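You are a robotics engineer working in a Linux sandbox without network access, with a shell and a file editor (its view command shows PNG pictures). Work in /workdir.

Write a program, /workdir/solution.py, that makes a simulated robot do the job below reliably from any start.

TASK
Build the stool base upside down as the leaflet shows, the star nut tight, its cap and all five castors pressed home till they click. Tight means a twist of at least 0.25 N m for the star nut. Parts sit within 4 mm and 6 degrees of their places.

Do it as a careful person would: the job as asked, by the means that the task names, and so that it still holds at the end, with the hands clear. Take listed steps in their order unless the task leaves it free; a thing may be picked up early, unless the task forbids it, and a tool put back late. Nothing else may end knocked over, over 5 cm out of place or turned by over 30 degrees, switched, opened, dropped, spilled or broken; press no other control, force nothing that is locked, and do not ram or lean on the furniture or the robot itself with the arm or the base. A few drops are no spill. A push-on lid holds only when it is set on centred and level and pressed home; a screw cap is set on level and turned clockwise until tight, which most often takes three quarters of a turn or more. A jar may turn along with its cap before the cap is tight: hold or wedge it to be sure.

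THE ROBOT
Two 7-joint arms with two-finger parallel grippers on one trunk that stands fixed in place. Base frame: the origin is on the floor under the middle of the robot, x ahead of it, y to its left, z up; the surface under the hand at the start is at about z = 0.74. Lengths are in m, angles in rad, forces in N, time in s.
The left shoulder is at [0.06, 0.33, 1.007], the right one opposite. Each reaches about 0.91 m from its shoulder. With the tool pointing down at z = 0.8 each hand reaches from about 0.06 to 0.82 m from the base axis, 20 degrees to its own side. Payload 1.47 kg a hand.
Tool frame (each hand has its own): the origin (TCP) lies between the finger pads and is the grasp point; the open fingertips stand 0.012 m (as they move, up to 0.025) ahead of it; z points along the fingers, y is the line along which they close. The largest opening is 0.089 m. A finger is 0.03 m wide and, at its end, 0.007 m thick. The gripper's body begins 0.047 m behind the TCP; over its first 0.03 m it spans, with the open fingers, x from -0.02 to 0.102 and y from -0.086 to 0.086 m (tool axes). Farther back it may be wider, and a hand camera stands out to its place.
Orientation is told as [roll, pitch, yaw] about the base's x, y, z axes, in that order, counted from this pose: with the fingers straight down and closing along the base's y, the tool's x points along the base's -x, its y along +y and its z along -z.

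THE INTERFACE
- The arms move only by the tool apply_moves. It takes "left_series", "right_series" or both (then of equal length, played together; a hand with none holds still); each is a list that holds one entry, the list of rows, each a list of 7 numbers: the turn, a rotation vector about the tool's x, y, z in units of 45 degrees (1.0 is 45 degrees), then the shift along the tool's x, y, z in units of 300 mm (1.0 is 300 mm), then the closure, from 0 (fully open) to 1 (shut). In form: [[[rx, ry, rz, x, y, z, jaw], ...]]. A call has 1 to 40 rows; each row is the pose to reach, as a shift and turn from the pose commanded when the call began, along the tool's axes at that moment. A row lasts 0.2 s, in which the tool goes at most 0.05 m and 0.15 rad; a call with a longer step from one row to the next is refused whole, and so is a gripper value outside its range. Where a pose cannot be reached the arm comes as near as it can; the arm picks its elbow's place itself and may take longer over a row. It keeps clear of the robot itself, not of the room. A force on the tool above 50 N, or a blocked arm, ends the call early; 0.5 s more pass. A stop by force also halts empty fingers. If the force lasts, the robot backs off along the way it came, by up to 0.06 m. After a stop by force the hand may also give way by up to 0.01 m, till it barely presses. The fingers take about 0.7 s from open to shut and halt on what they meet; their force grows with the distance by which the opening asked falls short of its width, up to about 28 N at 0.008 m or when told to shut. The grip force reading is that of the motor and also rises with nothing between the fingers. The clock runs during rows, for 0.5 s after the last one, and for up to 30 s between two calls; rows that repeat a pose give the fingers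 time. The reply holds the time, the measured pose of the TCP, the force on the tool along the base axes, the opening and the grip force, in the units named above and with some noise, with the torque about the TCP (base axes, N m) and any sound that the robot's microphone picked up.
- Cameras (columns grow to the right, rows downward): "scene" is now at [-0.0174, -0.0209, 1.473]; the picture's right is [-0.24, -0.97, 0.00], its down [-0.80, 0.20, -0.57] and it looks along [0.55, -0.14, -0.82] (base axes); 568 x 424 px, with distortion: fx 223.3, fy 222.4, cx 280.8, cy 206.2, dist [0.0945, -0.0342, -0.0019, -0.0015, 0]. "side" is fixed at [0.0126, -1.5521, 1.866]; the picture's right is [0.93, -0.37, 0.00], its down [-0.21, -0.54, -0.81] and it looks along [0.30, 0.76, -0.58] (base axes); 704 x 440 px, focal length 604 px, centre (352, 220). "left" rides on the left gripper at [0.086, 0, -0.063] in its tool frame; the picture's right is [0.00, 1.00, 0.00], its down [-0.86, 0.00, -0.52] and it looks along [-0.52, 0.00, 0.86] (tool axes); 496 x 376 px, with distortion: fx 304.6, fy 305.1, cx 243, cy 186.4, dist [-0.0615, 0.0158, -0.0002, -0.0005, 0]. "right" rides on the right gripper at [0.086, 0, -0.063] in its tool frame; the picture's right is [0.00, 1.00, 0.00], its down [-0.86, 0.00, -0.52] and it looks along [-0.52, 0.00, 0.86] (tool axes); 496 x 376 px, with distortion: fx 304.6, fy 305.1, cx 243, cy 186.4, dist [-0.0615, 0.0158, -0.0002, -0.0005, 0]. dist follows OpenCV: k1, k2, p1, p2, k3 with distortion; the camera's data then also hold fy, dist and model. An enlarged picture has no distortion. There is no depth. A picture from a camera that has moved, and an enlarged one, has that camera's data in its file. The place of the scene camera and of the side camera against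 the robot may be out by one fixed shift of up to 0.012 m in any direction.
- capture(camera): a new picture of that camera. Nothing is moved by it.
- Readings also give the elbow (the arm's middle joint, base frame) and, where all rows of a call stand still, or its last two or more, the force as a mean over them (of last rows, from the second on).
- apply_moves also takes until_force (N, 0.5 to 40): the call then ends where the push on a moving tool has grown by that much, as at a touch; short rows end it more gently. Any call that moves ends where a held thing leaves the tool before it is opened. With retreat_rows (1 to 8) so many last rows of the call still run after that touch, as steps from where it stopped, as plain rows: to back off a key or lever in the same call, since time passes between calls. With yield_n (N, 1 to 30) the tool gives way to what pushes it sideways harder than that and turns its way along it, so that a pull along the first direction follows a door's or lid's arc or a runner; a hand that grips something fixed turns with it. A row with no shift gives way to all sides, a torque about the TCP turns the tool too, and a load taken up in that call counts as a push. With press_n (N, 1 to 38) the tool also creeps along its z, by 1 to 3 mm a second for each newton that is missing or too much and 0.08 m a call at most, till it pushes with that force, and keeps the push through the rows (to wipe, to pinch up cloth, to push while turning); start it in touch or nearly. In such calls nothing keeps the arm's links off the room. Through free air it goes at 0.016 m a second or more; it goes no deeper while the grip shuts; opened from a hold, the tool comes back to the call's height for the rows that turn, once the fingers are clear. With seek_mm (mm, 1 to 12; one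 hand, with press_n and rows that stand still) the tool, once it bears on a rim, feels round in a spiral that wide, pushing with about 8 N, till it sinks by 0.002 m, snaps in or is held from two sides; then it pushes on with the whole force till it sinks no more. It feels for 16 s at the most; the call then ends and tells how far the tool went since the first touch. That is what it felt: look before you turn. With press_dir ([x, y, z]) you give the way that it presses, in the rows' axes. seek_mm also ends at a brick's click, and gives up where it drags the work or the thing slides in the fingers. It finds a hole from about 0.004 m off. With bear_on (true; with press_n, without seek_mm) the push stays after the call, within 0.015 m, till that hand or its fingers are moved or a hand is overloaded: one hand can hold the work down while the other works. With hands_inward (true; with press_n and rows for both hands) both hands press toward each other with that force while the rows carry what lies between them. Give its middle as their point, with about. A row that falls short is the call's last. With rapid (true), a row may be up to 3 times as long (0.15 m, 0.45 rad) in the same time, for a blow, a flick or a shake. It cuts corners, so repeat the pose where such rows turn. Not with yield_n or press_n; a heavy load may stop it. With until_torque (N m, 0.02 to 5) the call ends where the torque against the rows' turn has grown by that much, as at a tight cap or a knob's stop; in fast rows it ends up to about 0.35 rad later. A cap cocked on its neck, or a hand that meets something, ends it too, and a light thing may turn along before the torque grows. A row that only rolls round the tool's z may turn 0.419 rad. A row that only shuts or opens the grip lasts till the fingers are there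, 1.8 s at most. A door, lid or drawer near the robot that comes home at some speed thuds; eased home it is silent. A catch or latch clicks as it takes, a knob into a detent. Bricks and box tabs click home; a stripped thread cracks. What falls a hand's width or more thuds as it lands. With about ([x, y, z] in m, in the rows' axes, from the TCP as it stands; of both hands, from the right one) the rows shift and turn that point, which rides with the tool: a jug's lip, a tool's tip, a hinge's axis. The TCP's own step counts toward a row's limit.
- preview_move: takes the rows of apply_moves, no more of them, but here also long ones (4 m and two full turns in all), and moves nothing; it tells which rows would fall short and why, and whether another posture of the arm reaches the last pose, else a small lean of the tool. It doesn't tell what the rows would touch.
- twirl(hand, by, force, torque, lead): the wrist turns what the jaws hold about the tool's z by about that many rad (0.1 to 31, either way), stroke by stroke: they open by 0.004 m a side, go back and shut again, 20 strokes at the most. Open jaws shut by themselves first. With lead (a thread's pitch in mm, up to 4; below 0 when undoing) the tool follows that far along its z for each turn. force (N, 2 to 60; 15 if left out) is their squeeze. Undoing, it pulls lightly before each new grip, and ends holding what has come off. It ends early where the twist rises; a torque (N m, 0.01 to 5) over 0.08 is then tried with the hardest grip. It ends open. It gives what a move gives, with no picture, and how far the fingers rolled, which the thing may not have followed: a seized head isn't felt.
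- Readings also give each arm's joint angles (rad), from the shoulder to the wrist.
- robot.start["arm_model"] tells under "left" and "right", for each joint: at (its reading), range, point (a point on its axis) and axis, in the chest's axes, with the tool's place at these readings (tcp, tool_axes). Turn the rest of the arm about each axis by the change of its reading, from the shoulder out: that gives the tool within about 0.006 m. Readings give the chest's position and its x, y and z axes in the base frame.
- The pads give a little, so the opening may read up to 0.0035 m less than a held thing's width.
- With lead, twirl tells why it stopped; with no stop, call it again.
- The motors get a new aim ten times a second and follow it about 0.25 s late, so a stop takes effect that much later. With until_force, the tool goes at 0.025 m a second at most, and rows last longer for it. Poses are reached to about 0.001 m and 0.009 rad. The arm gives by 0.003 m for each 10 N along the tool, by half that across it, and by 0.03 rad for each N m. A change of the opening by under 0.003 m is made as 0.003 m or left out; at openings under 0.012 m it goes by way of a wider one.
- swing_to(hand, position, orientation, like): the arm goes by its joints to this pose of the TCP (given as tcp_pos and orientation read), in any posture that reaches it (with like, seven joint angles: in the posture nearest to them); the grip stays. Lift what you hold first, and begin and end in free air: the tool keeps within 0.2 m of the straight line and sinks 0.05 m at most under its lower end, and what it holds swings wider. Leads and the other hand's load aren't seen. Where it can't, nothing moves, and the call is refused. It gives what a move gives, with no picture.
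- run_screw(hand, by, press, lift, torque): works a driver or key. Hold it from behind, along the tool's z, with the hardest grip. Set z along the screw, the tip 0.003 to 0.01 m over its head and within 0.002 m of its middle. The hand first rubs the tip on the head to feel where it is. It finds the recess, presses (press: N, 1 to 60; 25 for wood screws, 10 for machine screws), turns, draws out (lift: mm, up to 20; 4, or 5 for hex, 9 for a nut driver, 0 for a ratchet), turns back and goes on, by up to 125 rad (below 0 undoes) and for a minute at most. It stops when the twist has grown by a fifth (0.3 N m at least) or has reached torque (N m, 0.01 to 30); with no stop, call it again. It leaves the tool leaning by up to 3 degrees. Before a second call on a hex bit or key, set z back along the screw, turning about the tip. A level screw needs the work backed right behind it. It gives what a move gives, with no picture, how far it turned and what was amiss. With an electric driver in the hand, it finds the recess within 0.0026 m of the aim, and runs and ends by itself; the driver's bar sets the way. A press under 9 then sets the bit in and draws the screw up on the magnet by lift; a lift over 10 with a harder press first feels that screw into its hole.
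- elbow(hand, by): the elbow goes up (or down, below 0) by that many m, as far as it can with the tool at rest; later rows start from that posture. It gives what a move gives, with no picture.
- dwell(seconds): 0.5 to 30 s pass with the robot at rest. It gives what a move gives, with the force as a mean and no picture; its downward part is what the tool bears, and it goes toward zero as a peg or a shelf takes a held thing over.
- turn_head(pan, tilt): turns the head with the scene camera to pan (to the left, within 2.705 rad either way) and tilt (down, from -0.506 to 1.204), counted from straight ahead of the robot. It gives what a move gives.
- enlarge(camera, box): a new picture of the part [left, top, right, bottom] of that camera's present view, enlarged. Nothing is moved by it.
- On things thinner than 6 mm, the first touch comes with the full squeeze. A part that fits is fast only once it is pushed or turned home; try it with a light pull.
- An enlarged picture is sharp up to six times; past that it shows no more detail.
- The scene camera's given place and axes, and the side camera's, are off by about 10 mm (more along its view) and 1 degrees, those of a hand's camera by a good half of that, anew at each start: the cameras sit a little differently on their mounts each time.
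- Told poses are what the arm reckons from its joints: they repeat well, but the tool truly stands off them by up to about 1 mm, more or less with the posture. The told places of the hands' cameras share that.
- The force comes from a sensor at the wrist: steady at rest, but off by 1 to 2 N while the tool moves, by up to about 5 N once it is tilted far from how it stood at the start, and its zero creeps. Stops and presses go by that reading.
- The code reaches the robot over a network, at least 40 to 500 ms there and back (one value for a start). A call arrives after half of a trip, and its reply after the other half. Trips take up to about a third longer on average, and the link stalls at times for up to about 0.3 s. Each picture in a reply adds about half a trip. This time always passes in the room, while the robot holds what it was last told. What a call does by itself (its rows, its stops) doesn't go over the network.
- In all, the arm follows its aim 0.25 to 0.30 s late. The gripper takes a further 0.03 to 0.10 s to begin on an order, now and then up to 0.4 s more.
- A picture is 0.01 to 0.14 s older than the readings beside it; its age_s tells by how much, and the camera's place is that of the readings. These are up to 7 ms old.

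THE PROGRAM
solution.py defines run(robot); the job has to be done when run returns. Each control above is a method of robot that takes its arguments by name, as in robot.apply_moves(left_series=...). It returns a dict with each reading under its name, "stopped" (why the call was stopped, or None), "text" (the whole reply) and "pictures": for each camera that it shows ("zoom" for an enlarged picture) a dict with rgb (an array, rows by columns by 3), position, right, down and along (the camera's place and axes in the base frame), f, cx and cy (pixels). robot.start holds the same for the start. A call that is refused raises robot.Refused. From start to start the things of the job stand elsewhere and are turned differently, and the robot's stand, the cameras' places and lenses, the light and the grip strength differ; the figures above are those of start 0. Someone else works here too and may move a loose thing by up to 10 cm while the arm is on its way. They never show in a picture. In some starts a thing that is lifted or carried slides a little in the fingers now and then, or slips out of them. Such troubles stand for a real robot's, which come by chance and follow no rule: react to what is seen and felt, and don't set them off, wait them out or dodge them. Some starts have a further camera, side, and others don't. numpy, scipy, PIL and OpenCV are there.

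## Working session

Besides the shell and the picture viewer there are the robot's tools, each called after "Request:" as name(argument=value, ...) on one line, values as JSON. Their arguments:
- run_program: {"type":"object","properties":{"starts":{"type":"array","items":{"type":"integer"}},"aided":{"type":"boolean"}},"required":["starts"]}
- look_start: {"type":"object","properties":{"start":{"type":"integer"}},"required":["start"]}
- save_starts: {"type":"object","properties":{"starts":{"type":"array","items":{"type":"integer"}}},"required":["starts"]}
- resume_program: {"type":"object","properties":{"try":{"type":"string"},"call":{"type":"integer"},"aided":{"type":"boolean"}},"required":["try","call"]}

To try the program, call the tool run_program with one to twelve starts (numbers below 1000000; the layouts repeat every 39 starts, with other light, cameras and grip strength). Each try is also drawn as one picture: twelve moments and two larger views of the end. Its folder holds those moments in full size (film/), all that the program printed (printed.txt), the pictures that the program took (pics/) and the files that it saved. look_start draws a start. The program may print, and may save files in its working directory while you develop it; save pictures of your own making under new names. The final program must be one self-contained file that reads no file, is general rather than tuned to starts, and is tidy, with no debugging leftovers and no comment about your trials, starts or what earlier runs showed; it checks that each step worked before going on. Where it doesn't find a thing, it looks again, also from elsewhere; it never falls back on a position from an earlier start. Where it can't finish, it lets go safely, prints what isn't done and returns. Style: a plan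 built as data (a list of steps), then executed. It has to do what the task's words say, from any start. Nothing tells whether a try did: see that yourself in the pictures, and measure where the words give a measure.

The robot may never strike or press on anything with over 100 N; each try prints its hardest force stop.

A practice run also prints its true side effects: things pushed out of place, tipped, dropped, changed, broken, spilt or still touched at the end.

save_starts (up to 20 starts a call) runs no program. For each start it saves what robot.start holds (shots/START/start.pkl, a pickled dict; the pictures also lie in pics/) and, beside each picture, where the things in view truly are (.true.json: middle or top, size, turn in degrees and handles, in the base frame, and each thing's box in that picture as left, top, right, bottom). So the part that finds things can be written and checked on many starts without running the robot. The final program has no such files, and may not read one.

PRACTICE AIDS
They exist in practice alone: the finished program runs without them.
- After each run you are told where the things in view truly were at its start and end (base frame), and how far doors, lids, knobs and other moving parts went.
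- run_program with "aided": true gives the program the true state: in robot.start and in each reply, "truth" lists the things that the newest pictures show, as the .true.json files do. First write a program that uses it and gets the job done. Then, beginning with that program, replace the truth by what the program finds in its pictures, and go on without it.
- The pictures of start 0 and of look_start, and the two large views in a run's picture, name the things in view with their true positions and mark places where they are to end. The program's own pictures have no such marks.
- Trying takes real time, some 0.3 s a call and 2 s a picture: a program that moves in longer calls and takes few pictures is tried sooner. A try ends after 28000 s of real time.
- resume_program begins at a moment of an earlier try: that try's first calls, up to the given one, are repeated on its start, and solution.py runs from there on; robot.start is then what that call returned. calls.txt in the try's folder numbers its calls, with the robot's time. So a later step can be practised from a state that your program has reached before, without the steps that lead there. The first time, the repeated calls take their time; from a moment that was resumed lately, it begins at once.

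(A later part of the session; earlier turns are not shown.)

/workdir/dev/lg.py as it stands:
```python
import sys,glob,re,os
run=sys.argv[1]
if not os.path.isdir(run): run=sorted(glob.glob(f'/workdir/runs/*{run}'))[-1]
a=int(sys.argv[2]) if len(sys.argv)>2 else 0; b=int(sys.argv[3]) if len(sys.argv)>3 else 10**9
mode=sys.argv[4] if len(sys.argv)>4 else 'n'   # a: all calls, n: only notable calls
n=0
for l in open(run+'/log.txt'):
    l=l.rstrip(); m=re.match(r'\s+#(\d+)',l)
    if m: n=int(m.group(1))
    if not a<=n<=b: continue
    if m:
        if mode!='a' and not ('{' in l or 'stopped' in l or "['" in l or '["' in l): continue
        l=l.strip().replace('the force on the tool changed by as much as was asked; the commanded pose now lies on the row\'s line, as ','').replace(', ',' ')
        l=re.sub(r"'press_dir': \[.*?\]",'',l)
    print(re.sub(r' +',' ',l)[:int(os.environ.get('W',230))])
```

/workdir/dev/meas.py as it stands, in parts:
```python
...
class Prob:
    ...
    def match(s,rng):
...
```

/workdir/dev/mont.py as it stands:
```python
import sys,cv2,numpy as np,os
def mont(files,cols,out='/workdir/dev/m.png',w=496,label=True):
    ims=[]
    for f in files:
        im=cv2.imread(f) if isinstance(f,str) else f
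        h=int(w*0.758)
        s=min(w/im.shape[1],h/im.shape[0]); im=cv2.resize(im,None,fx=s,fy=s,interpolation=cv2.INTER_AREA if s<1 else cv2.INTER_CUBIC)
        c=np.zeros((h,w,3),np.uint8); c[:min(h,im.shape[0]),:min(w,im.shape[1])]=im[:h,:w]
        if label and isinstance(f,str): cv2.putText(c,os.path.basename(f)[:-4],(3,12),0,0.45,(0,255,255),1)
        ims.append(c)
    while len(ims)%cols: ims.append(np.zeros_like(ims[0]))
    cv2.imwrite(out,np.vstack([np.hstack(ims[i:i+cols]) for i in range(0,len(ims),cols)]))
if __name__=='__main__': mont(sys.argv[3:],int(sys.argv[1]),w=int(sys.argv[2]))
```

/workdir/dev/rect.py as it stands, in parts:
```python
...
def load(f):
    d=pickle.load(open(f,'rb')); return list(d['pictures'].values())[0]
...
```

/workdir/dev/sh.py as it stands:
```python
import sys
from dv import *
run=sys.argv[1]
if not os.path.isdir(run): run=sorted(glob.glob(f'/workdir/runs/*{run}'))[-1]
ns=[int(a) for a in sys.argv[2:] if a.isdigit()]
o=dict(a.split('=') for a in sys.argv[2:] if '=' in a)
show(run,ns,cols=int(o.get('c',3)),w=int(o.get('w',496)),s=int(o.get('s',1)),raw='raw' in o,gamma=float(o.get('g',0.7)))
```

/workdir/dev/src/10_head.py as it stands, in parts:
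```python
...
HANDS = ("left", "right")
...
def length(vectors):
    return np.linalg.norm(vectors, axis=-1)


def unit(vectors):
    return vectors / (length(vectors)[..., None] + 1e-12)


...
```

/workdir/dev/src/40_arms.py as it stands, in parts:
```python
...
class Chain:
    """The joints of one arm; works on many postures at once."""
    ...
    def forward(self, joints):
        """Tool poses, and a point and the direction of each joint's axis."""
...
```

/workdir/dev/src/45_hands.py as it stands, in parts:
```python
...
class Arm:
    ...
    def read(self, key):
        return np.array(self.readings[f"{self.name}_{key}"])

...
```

```bash
cd /workdir/dev; grep -n "look" ../runs/015_start39/log.txt | awk '{print $2}' | tr -d '#' | awk '$1>268 && $1<380' | tr '\n' ' '; python3 sh.py 015_start39 275 280 284 290 296 312 317 322 360 365 370 c=4 w=400
```

```text
271 275 280 284 286 288 290 297 302 305 308 312 317 322 331 333 335 337 341 343 345 347 350 353 356 360 365 369 376 Traceback (most recent call last):
  File "/workdir/dev/sh.py", line 7, in <module>
    show(run,ns,cols=int(o.get('c',3)),w=int(o.get('w',496)),s=int(o.get('s',1)),raw='raw' in o,gamma=float(o.get('g',0.7)))
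    ~~~~^^^^^^^^^^^^^^^^^^^^^^^^^^^^^^^^^^^^^^^^^^^^^^^^^^^^^^^^^^^^^^^^^^^^^^^^^^^^^^^^^^^^^^^^^^^^^^^^^^^^^^^^^^^^^^^^^^^^
  File "/workdir/dev/dv.py", line 23, in show
    v=vv(run,n);bodies=[];others=[]
  File "/workdir/dev/dv.py", line 18, in vv
    z=pickle.load(open(f'{run}/v{n:04d}.pkl','rb'));p=dict(z['picture']);p['rgb']=cv2.imdecode(p['rgb'],1)
                  ~~~~^^^^^^^^^^^^^^^^^^^^^^^^^^^^
FileNotFoundError: [Errno 2] No such file or directory: '/workdir/runs/015_start39/v0296.pkl'
```

```bash
cd /workdir/dev; python3 sh.py 015_start39 275 280 284 290 297 312 317 322 360 365 369 376 c=4 w=400
```

```text
(no output)
```

View /workdir/dev/m.png

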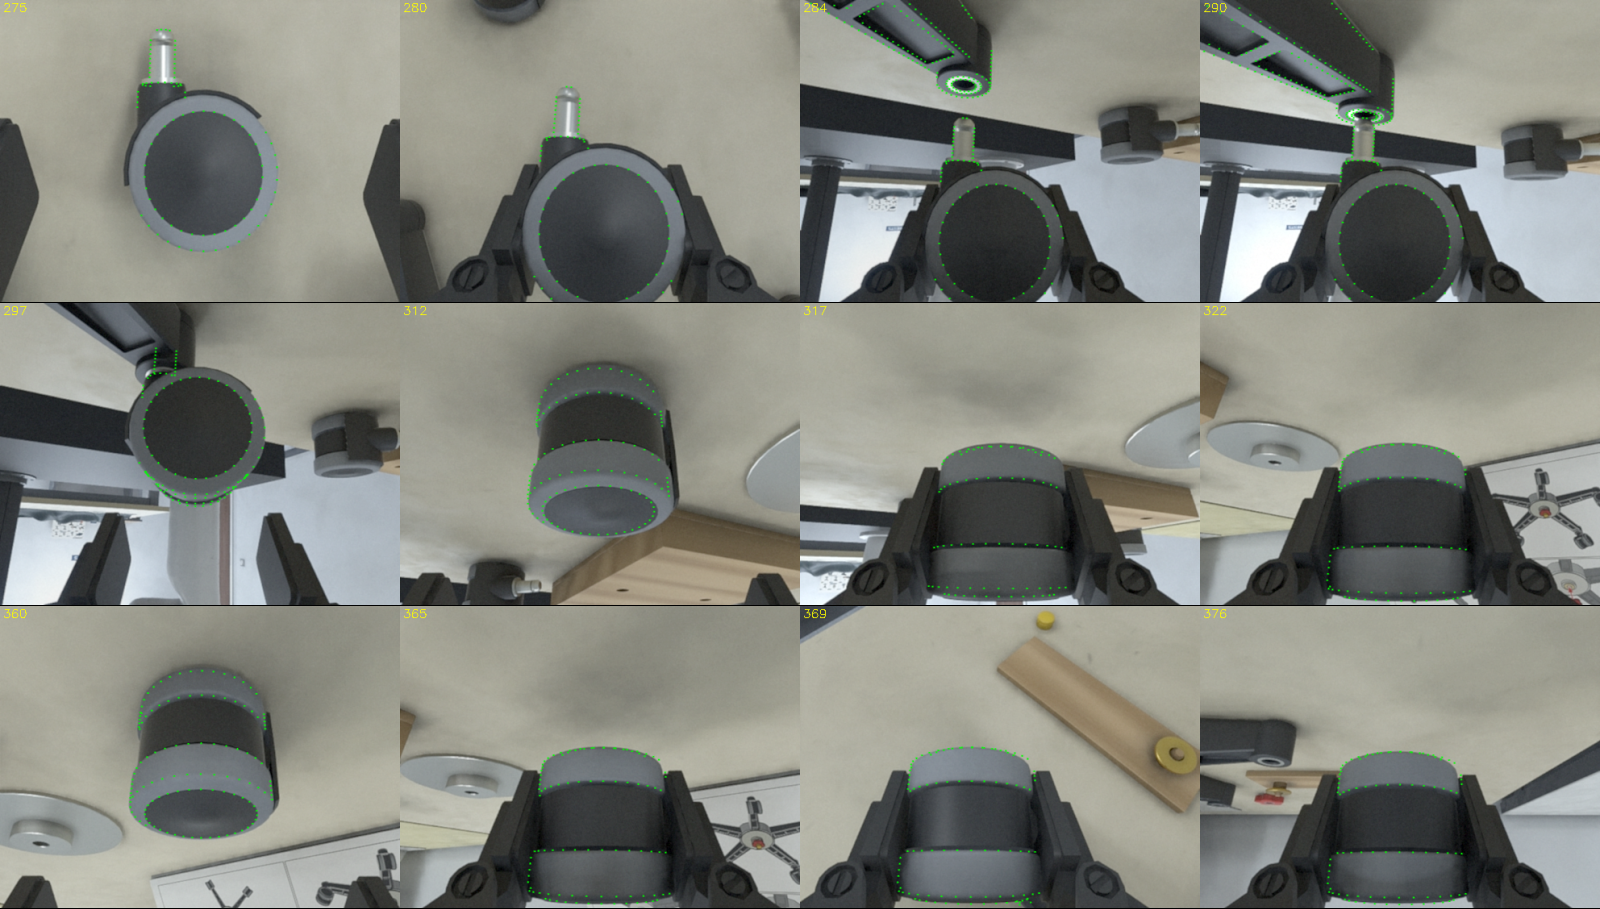

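```bash
cd /workdir/dev; N=$(grep -n "STATE.*press_the_five" ../runs/015_start48/log.txt | head -1 | awk '{print $2}'); W=190 python3 lg.py 015_start48 $N 600 | grep -v "^found\|^STATE\|^load \[ *-\?0\. *-\?0\. *-\?0\. \|^plan\|leaning\|^line up\|^leg" | head -70; grep -m3 -B3 -A3 "TROUBLE find" ../runs/015_start48/log.txt | cut -c1-200;  grep "^calib\|^found hub" ../runs/015_start48/log.txt
```

```text
seat leg [-0.1 -0.07 -0.14] 0.1607 0.8137
examine castor [ 0.4603 -0.1836 0.7634] 90 0.6603
pick castor right cost 2.578 lean 30 60 roll 0 open 0.065 [-0. 0. 0.0055]
hover [ 1.07 -0.39 -0.43 -0.04 -0.01 0.05] 0.6295
#254 t=481.2 r apply {'until_force': 6} [0.462 -0.185 0.7692] F [0.1 0.2 0.0] M [0.0 0.03 0.01] gap 0.0647 0.1
load [ 3.06 0.33 -2.33 -2.58 11.57 12.9 ] 0.6056 0.2847
refused 0 0.09 [ 0.3 0.206 -0.126 1.799 0.3 1.588 0.511] [ 1.0683 -0.0516 -0.2124 2.6406 -0.6309 -0.54 0.3445]
refused 1 0 [ 0.278 -0.403 -0.154 2.107 -0.063 1.435 0.145] [ 1.0622 0.2685 -0.1539 2.663 -0.386 -0.849 0.1247]
refused 1 0.04 [ 0.278 -0.401 -0.154 2.105 -0.061 1.436 0.147] [ 1.0511 0.115 -0.161 2.6711 -0.4596 -0.7122 0.1887]
refused 1 0.09 [ 0.278 -0.401 -0.154 2.105 -0.061 1.436 0.147] [ 1.0683 -0.0516 -0.2124 2.6406 -0.6309 -0.54 0.3445]
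refused 1 0 [ 0.295 -0.405 -0.168 2.107 -0.066 1.433 -1.449] [ 1.0622 0.2685 -0.1539 2.663 -0.386 -0.849 0.1247]
refused 1 0.04 [ 0.295 -0.403 -0.168 2.105 -0.066 1.435 -1.449] [ 1.0511 0.115 -0.161 2.6711 -0.4596 -0.7122 0.1887]
refused 1 0.09 [ 0.295 -0.403 -0.168 2.105 -0.066 1.435 -1.449] [ 1.0683 -0.0516 -0.2124 2.6406 -0.6309 -0.54 0.3445]
refused 1 0 [ 0.271 -0.403 -0.152 2.105 -0.058 1.433 1.74 ] [ 1.0622 0.2685 -0.1539 2.663 -0.386 -0.849 0.1247]
refused 1 0.04 [ 0.271 -0.403 -0.15 2.107 -0.058 1.433 1.74 ] [ 1.0511 0.115 -0.161 2.6711 -0.4596 -0.7122 0.1887]
refused 1 0.09 [ 0.271 -0.403 -0.15 2.107 -0.058 1.433 1.74 ] [ 1.0683 -0.0516 -0.2124 2.6406 -0.6309 -0.54 0.3445]
load [ 0.78 0.15 -0.37 -0.15 5.86 0.76] 0.6156 0.5872
#278 t=520.9 r apply {'until_force': 4} [0.3063 0.1257 0.8064] F [0.1 -0.6 0.7] M [0.06 0.0 0.01] gap 0.0507 27.3 stopped in row 12 (right hand): far along as the tool got
short 0.006335
#279 t=522.8 r apply {'press_n': 18 } [0.3067 0.1264 0.8052] F [-1.6 -5.1 17.3] M [-0.05 -0.08 -0.08] gap 0.0504 27.6
short 0.005313
#280 t=524.8 r apply {'press_n': 28 } [0.3076 0.1276 0.804] F [-3.6 -5.7 26.7] M [0.18 -0.14 -0.15] gap 0.0504 27 ['heard: snap']
short 0.004225
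seat castor [1.04 0.25 7.75] 0.08084 0.6306
#289 t=541.0 r apply {'until_force': 3} [0.3146 0.128 0.8526] F [-0.1 -0.1 0.8] M [-0.03 0.02 0.01] gap 0 22.8 stopped in row 15 (right hand): far along as the tool got
#290 t=543.2 r apply {'press_n': 24 } [0.3163 0.1305 0.8526] F [-2.2 -5.3 23.3] M [-0.14 0.26 -0.01] gap 0 22.2
#291 t=545.3 r apply {'press_n': 38 } [0.3172 0.1328 0.8523] F [-5.5 -9.2 37.6] M [-0.19 0.39 -0.08] gap 0 22.7
seat castor [-0.15 1.71 3.44] 0.03075 0.4549
TROUBLE press the five castors home the castor does not go home
resurvey [-0.9 0.2 -0.1 -0.1 0.1 -8.4] 0.4803 [-0.9 0.2 -0.1 -0.1 0.1 -9.1] 0.4781
#319 t=601.6 r apply {'until_force': 3} [0.3147 0.1321 0.8526] F [0.0 -0.3 0.4] M [0.09 -0.01 0.01] gap 0 22.7 stopped in row 13 (right hand): far along as the tool got
#320 t=603.8 r apply {'press_n': 24 } [0.316 0.1348 0.8526] F [-4.0 -6.7 23.8] M [-0.11 0.26 -0.03] gap 0 21.7
#321 t=605.9 r apply {'press_n': 38 } [0.317 0.137 0.8523] F [-5.3 -8.5 37.7] M [-0.11 0.37 -0.1] gap 0 21.9
seat castor [-1.46 1.29 13.75] 0.1357 0.2233
TROUBLE press the five castors home the castor is not seen in its place
resurvey [-0.1 1.3 -0.1 0.1 0.1 -9.2] 0.4994 [-0.1 1.3 -0.2 0.1 0.1 -8.5] 0.4999
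seat castor [1.85 1.36 4.21] 0.09767 0.6138
#356 t=682.3 r apply {'until_force': 3} [0.3175 0.1354 0.8526] F [0.0 -0.4 0.7] M [0.05 0.02 0.0] gap 0 22.9 stopped in row 13 (right hand): far along as the tool got
#357 t=684.4 r apply {'press_n': 24 } [0.3187 0.1381 0.8527] F [-3.7 -6.6 24.0] M [-0.09 0.3 -0.04] gap 0 21.7
#358 t=686.5 r apply {'press_n': 38 } [0.3199 0.1409 0.8524] F [-5.2 -8.6 37.4] M [-0.17 0.41 -0.08] gap 0 22.7
seat castor [0.36 2.26 3.26] 0.1312 0.5985
examine castor [ 0.5867 -0.2914 0.7635] 90 0.6964
pick castor right cost 3.627 lean 30 61.12 roll 0 open 0.065 [-0. -0. 0.0055]
hover [ 0.34 -0.38 -0.34 0.06 -0.01 -0.13] 0.4079
#380 t=727.5 r apply {'until_force': 6} [0.5893 -0.2905 0.7958] F [0.1 -0.5 0.3] M [0.07 0.01 -0.03] gap 0.0647 0.1 stopped in row 8 (right hand): far along as the tool got
TROUBLE press the five castors home the fingers met something on their way down to the castor
resurvey [ 0.1 0.3 -0.2 0.1 0. -16. ] 0.4932 [ 0.1 0.3 -0.2 0.1 0. -16. ] 0.4932
examine castor [ 0.5899 -0.2958 0.7634] 90 0.6878
pick castor right cost 3.823 lean 55 34.99 roll 0 open 0.065 [-0.0186 0. 0.0251]
hover [ 0.17 -0.03 0.45 -0.04 -2.1 -0. ] 0.7459
#416 t=798.0 r apply {'until_force': 6} [0.5851 -0.3044 0.7929] F [0.5 -0.5 -0.1] M [0.09 0.04 0.07] gap 0.0647 0
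load [ 0.21 -0.08 -0.49 -1.73 13.89 -13.89] 0.8085 0.7644
#431 t=818.7 r apply {'until_force': 4} [0.3505 -0.0865 0.8145] F [0.4 -0.5 0.7] M [0.04 0.05 -0.03] gap 0.0499 27.5 stopped in row 13 (right hand): far along as the tool got
short 0.003942
#432 t=820.6 r apply {'press_n': 18 } [0.3505 -0.0865 0.8126] F [-1.6 -3.2 17.5] M [-0.32 0.28 0.04] gap 0.0499 28.1 ['heard: snap']
short 0.002286
seat castor [-0.03 1.71 2.72] 0.1069 0.7661
examine castor [ 0.7026 -0.3624 0.7635] 90 0.6346
pick castor right cost 2.598 lean 30 60 roll 0 open 0.065 [-0. 0. 0.0055]
hover [-0.13 -0.37 -0.87 -0.03 0.01 -0.07] 0.6441
#455 t=865.7 r apply {'until_force': 6} [0.7037 -0.3636 0.7693] F [0.4 -0.4 0.3] M [0.06 0.05 0.03] gap 0.0647 0.2
load [ 2.65 0.28 -2.45 -3.72 6.19 18.11] 0.5937 0.3183
TROUBLE press the five castors home a leg is not where it was fitted
TROUBLE press the five castors home there is no room to put down the castor
TROUBLE press the five castors home there is no room to put down the castor
TROUBLE press the five castors home there is no room to put down the castor
TROUBLE press the five castors home there is no room to put down the castor
TROUBLE press the five castors home there is no room to put down the castor
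    #26 look r [-0.  -0.4  0.1 -0.8  1.   1.4]
    #27 t=48.9 r swing  [0.4266, -0.1028, 0.8833] F [-0.2, -0.1, 0.0] M [0.02, -0.04, -0.01] gap 0.0889 0  
    #28 look r [ 0.5  0.3 -0.3 -1.4 -1.6  0.1]
TROUBLE find the parts the hub was not seen well enough to calibrate on
    #29 t=52.4 r apply  [0.427, -0.1023, 0.9437] F [0.0, 0.0, -0.4] M [0.03, 0.0, -0.01] gap 0.0889 0.1  
    #30 t=55.6 r swing  [0.2797, -0.5605, 1.0608] F [0.1, 0.0, 0.0] M [0.02, 0.0, -0.01] gap 0.0889 0.2  
    #31 t=58.7 l swing  [0.3656, 0.0798, 1.0528] F [-0.1, 0.0, 0.3] M [0.0, 0.02, 0.01] gap 0.0889 0.1  
found hub [ 0.4007 -0.0572  0.7764] 2.88 0.75 0
found hub [ 0.5978 -0.0477  0.7561] 0.91 0.18 0
found hub [ 0.5469 -0.2866  0.7742] 0.68 0.19 0
found hub [ 0.4778 -0.0179  0.7835] 2.8 0.74 0
found hub [ 0.5795 -0.0393  0.7694] 0.82 0.16 0
found hub [0.3661 0.6192 0.7903] 0.54 0.13 0
calibration right [ 4.   0.5 -1.8  5.6  1.9  2.6] [ 0.4805 -0.0201  0.7399] [0.1 0.2 0.2 0.2 0.2 0.2] [0.74 0.83 0.83 0.82 0.8  0.85]
calibration left [ 0.9 -1.9  6.8 -0.8 -0.2 -1.6] [ 0.4804 -0.0187  0.7393] [0.1 0.4 0.3 0.2 0.2 0.2] [0.74 0.76 0.78 0.78 0.78 0.79]
```

```bash
cd /workdir/dev; for r in 42 45; do grep -m1 -B9 "TROUBLE.*did not close" ../runs/015_start$r/log.txt | cut -c1-190 | tr -s ' '; done;  grep -m1 -B8 -A0 "TROUBLE.*slipped" ../runs/015_start44/log.txt | cut -c1-190 | tr -s ' '; grep -m1 -B8 "TROUBLE.*no way" ../runs/015_start44/log.txt | grep -v "#" | cut -c1-190
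```

```text
plan leg [0.8497 0.4252 0.7591] 3.39
pick leg left cost 3.39 lean 0.003073 0.00454 roll -24 open 0.05595 [-0.015 0. 0.0397]
 #198 t=397.9 l swing [0.8415, 0.4115, 0.8763] F [-0.1, 0.5, 0.3] M [-0.05, -0.01, -0.03] gap 0.0888 0 
 #199 t=399.4 l apply [0.8407, 0.4107, 0.839] F [0.0, 0.8, 0.6] M [-0.08, 0.03, -0.04] gap 0.0888 0.1 
 #200 look l [ 0.2 0.8 -0.3 -1.6 -1.1 9. ]
hover [-0.23 0.56 0.04 -0.02 0. -1.07] 0.6958
 #201 t=401.3 l apply [0.8409, 0.4108, 0.8295] F [-0.2, 0.4, 0.5] M [-0.05, -0.01, -0.02] gap 0.0559 0 
 #202 t=404.5 l apply {'until_force': 6} [0.8417, 0.4108, 0.7789] F [-0.3, 0.4, 0.3] M [-0.04, -0.03, 0.0] gap 0.0559 0.2 
 #203 t=405.8 l apply [0.8415, 0.4107, 0.7793] F [-0.6, 0.3, 1.4] M [-0.05, 0.0, -0.02] gap 0.036 27.8 
TROUBLE drop the five legs into the hub the fingers did not close on the leg
 #194 t=373.0 l apply [0.5621, -0.1, 0.8297] F [0.5, -0.1, 0.3] M [0.02, 0.07, 0.01] gap 0.0884 0 
 #195 t=374.1 l apply [0.5625, -0.1006, 0.8571] F [0.6, -0.3, 1.0] M [0.05, 0.08, 0.01] gap 0.0884 0.1 
 #196 t=379.4 l swing [0.8698, 0.2902, 0.8763] F [0.3, -0.2, 0.4] M [0.03, 0.06, 0.0] gap 0.0884 0 
 #197 t=380.7 l apply [0.8683, 0.2897, 0.836] F [0.4, 0.0, 0.3] M [0.01, 0.09, 0.0] gap 0.0884 0.1 
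 #198 look l [-0.3 1. -0.4 -1.9 3.7 4. ]
hover [ 0.01 0.76 -0.05 -0.02 0.02 -4.26] 0.7296
 #199 t=382.5 l apply [0.8694, 0.2896, 0.8258] F [0.4, 0.2, 0.7] M [-0.01, 0.11, -0.01] gap 0.0544 0.1 
 #200 t=385.6 l apply {'until_force': 6} [0.8691, 0.2903, 0.7759] F [0.3, -0.2, 0.3] M [0.03, 0.05, 0.01] gap 0.0544 0 
 #201 t=387.1 l apply [0.8693, 0.2903, 0.777] F [0.4, 0.1, 2.4] M [0.01, 0.11, 0.0] gap 0.0349 27.7 
TROUBLE drop the five legs into the hub the fingers did not close on the leg
hover [-0.28 0.28 0.09 -0.02 0.1 0.69] 0.8413
 #96 t=212.5 r apply [0.5584, 0.1647, 0.8321] F [-0.4, 0.0, 0.2] M [0.0, -0.07, 0.01] gap 0.0459 0.1 
 #97 t=215.5 r apply {'until_force': 6} [0.5584, 0.1651, 0.7819] F [-0.5, 0.1, 0.1] M [-0.01, -0.08, 0.01] gap 0.0459 0 
 #98 t=216.9 r apply [0.5583, 0.1649, 0.7818] F [-0.1, 0.1, 0.0] M [0.02, -0.1, 0.03] gap 0.0316 28.3 
 #99 t=218.8 r apply [0.5584, 0.1644, 0.8166] F [-0.3, -0.3, -1.0] M [0.04, -0.01, 0.0] gap 0.0316 27.9 
 #100 look r [-0.3 -0.4 0.1 -0.4 0.4 4.3]
load [ 0.26 0.14 -0.63 3.22 0.33 -5.67] 0.7886 0.6946
 #101 t=220.3 r apply [0.5586, 0.1646, 0.886] F [-0.3, -0.1, -0.3] M [0.01, -0.04, 0.02] gap 0 21.5 stopped in row 3 (right hand): the held thing left the tool; the commanded pose is now
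TROUBLE drop the five legs into the hub the leg slipped out of the fingers
examine leg [0.5889 0.1276 0.7555] 90 0.5161
   leaning [0.5887 0.1266 0.755 ] 86 0.5579 0.003257
plan leg [0.5889 0.1276 0.7555] None
TROUBLE drop the five legs into the hub there is no way to take hold of the leg
```

```bash
cd /workdir/dev; cat > t_ref.py <<'E'
from dv import *
import re,sys
np.set_printoptions(precision=2,suppress=True,linewidth=200)
st=pickle.load(open('/workdir/shots/0/start.pkl','rb'));C={h[0]:Chain(st,h) for h in HANDS}
for f in sorted(glob.glob('/workdir/runs/'+sys.argv[1]+'*/log.txt')):
    L=open(f).read().split('\n');last=None
    for i,l in enumerate(L):
        if l.startswith('refused'):
            nxt=next(x for x in L[i:] if re.match(r'\s+#\d+ t=',x));h=nxt.split()[2]
            a,b=[np.array(x.split(),float) for x in re.findall(r'\[(.*?)\]',l)]
            key=(l.split()[1],a.round(0).tolist())
            if key==last: continue
            last=key
            P,pts,_=C[h].forward(np.array([a,b]));way=C[h].forward(np.linspace(a,b,30))[0][:,:3,3]
            d=unit(way[-1]-way[0]);off=length(np.cross(way-way[0],d)).max()
            print(f[14:25],h,l.split()[1:3],'tcp',P[0,:3,3],P[1,:3,3],'wrist',pts[0,5],pts[1,5],'dq',b-a,'off',off.round(2),'sink',(min(way[0,2],way[-1,2])-way[:,2].min()).round(2))
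E
python3 t_ref.py 015
```

```text
015_start39 r ['0', '0'] tcp [0.53 0.2  0.91] [0.46 0.29 0.87] wrist [0.35 0.02 0.97] [0.32 0.21 1.07] dq [ 0.26  0.29 -0.1  -0.84 -0.53  1.35 -1.8 ] off 0.02 sink 0.02
015_start39 r ['0', '0.09'] tcp [0.53 0.2  0.99] [0.46 0.29 0.96] wrist [0.35 0.03 1.05] [0.31 0.22 1.16] dq [ 0.19  0.4  -0.02 -0.96 -0.53  1.35 -1.86] off 0.02 sink 0.02
015_start39 r ['0', '0.04'] tcp [ 0.42 -0.62  0.91] [0.72 0.06 0.94] wrist [ 0.55 -0.6   1.13] [0.52 0.04 1.1 ] dq [ 1.22  0.19 -0.1  -0.21 -0.4  -1.06 -4.48] off 0.16 sink 0.02
015_start48 r ['0', '0.09'] tcp [ 0.46 -0.19  0.96] [0.31 0.13 0.99] wrist [ 0.51 -0.24  1.21] [ 0.25 -0.12  1.05] dq [ 0.77 -0.26 -0.09  0.84 -0.93 -2.13 -0.17] off 0.13 sink 0.05
015_start48 r ['1', '0'] tcp [ 0.42 -0.3   1.08] [0.31 0.13 0.9 ] wrist [ 0.34 -0.31  1.33] [ 0.23 -0.11  0.96] dq [ 0.78  0.67  0.    0.56 -0.32 -2.28 -0.02] off 0.16 sink 0.0
015_start48 r ['1', '0'] tcp [ 0.42 -0.3   1.08] [0.31 0.13 0.9 ] wrist [ 0.34 -0.31  1.33] [ 0.23 -0.11  0.96] dq [ 0.77  0.67  0.01  0.56 -0.32 -2.28  1.57] off 0.16 sink 0.0
015_start48 r ['1', '0'] tcp [ 0.42 -0.3   1.08] [0.31 0.13 0.9 ] wrist [ 0.34 -0.31  1.33] [ 0.23 -0.11  0.96] dq [ 0.79  0.67 -0.    0.56 -0.33 -2.28 -1.62] off 0.16 sink 0.0
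015_start50 l ['0', '0'] tcp [ 0.6  -0.03  0.87] [0.28 0.56 1.06] wrist [0.54 0.01 1.12] [0.15 0.48 1.27] dq [-1.29 -1.56 -0.13  1.24 -0.06 -0.    2.18] off 0.18 sink 0.0
```

```bash
cd /workdir/dev; wc -l src/*; cat build.py
```

```text
   117 src/10_head.py
    83 src/15_debug.py
   185 src/20_shapes.py
   221 src/30_vision.py
   315 src/35_bench.py
    74 src/40_arms.py
   231 src/45_hands.py
   302 src/50_plan.py
   254 src/60_seeing.py
   130 src/70_handling.py
   251 src/80_steps.py
    75 src/90_run.py
  2238 total
import glob,sys,zlib,base64
s=''.join(open(f).read() for f in sorted(glob.glob('/workdir/dev/src/*.py')))
for f in sys.argv[1:]:
    if f.endswith('.pkl'): s+='\nSTATE="'+base64.b64encode(zlib.compress(open(f,'rb').read())).decode()+'"\n'
    else: s+='\n\n'+open(f).read()
open('/workdir/solution.py','w').write(s); compile(s,'s','exec')
```

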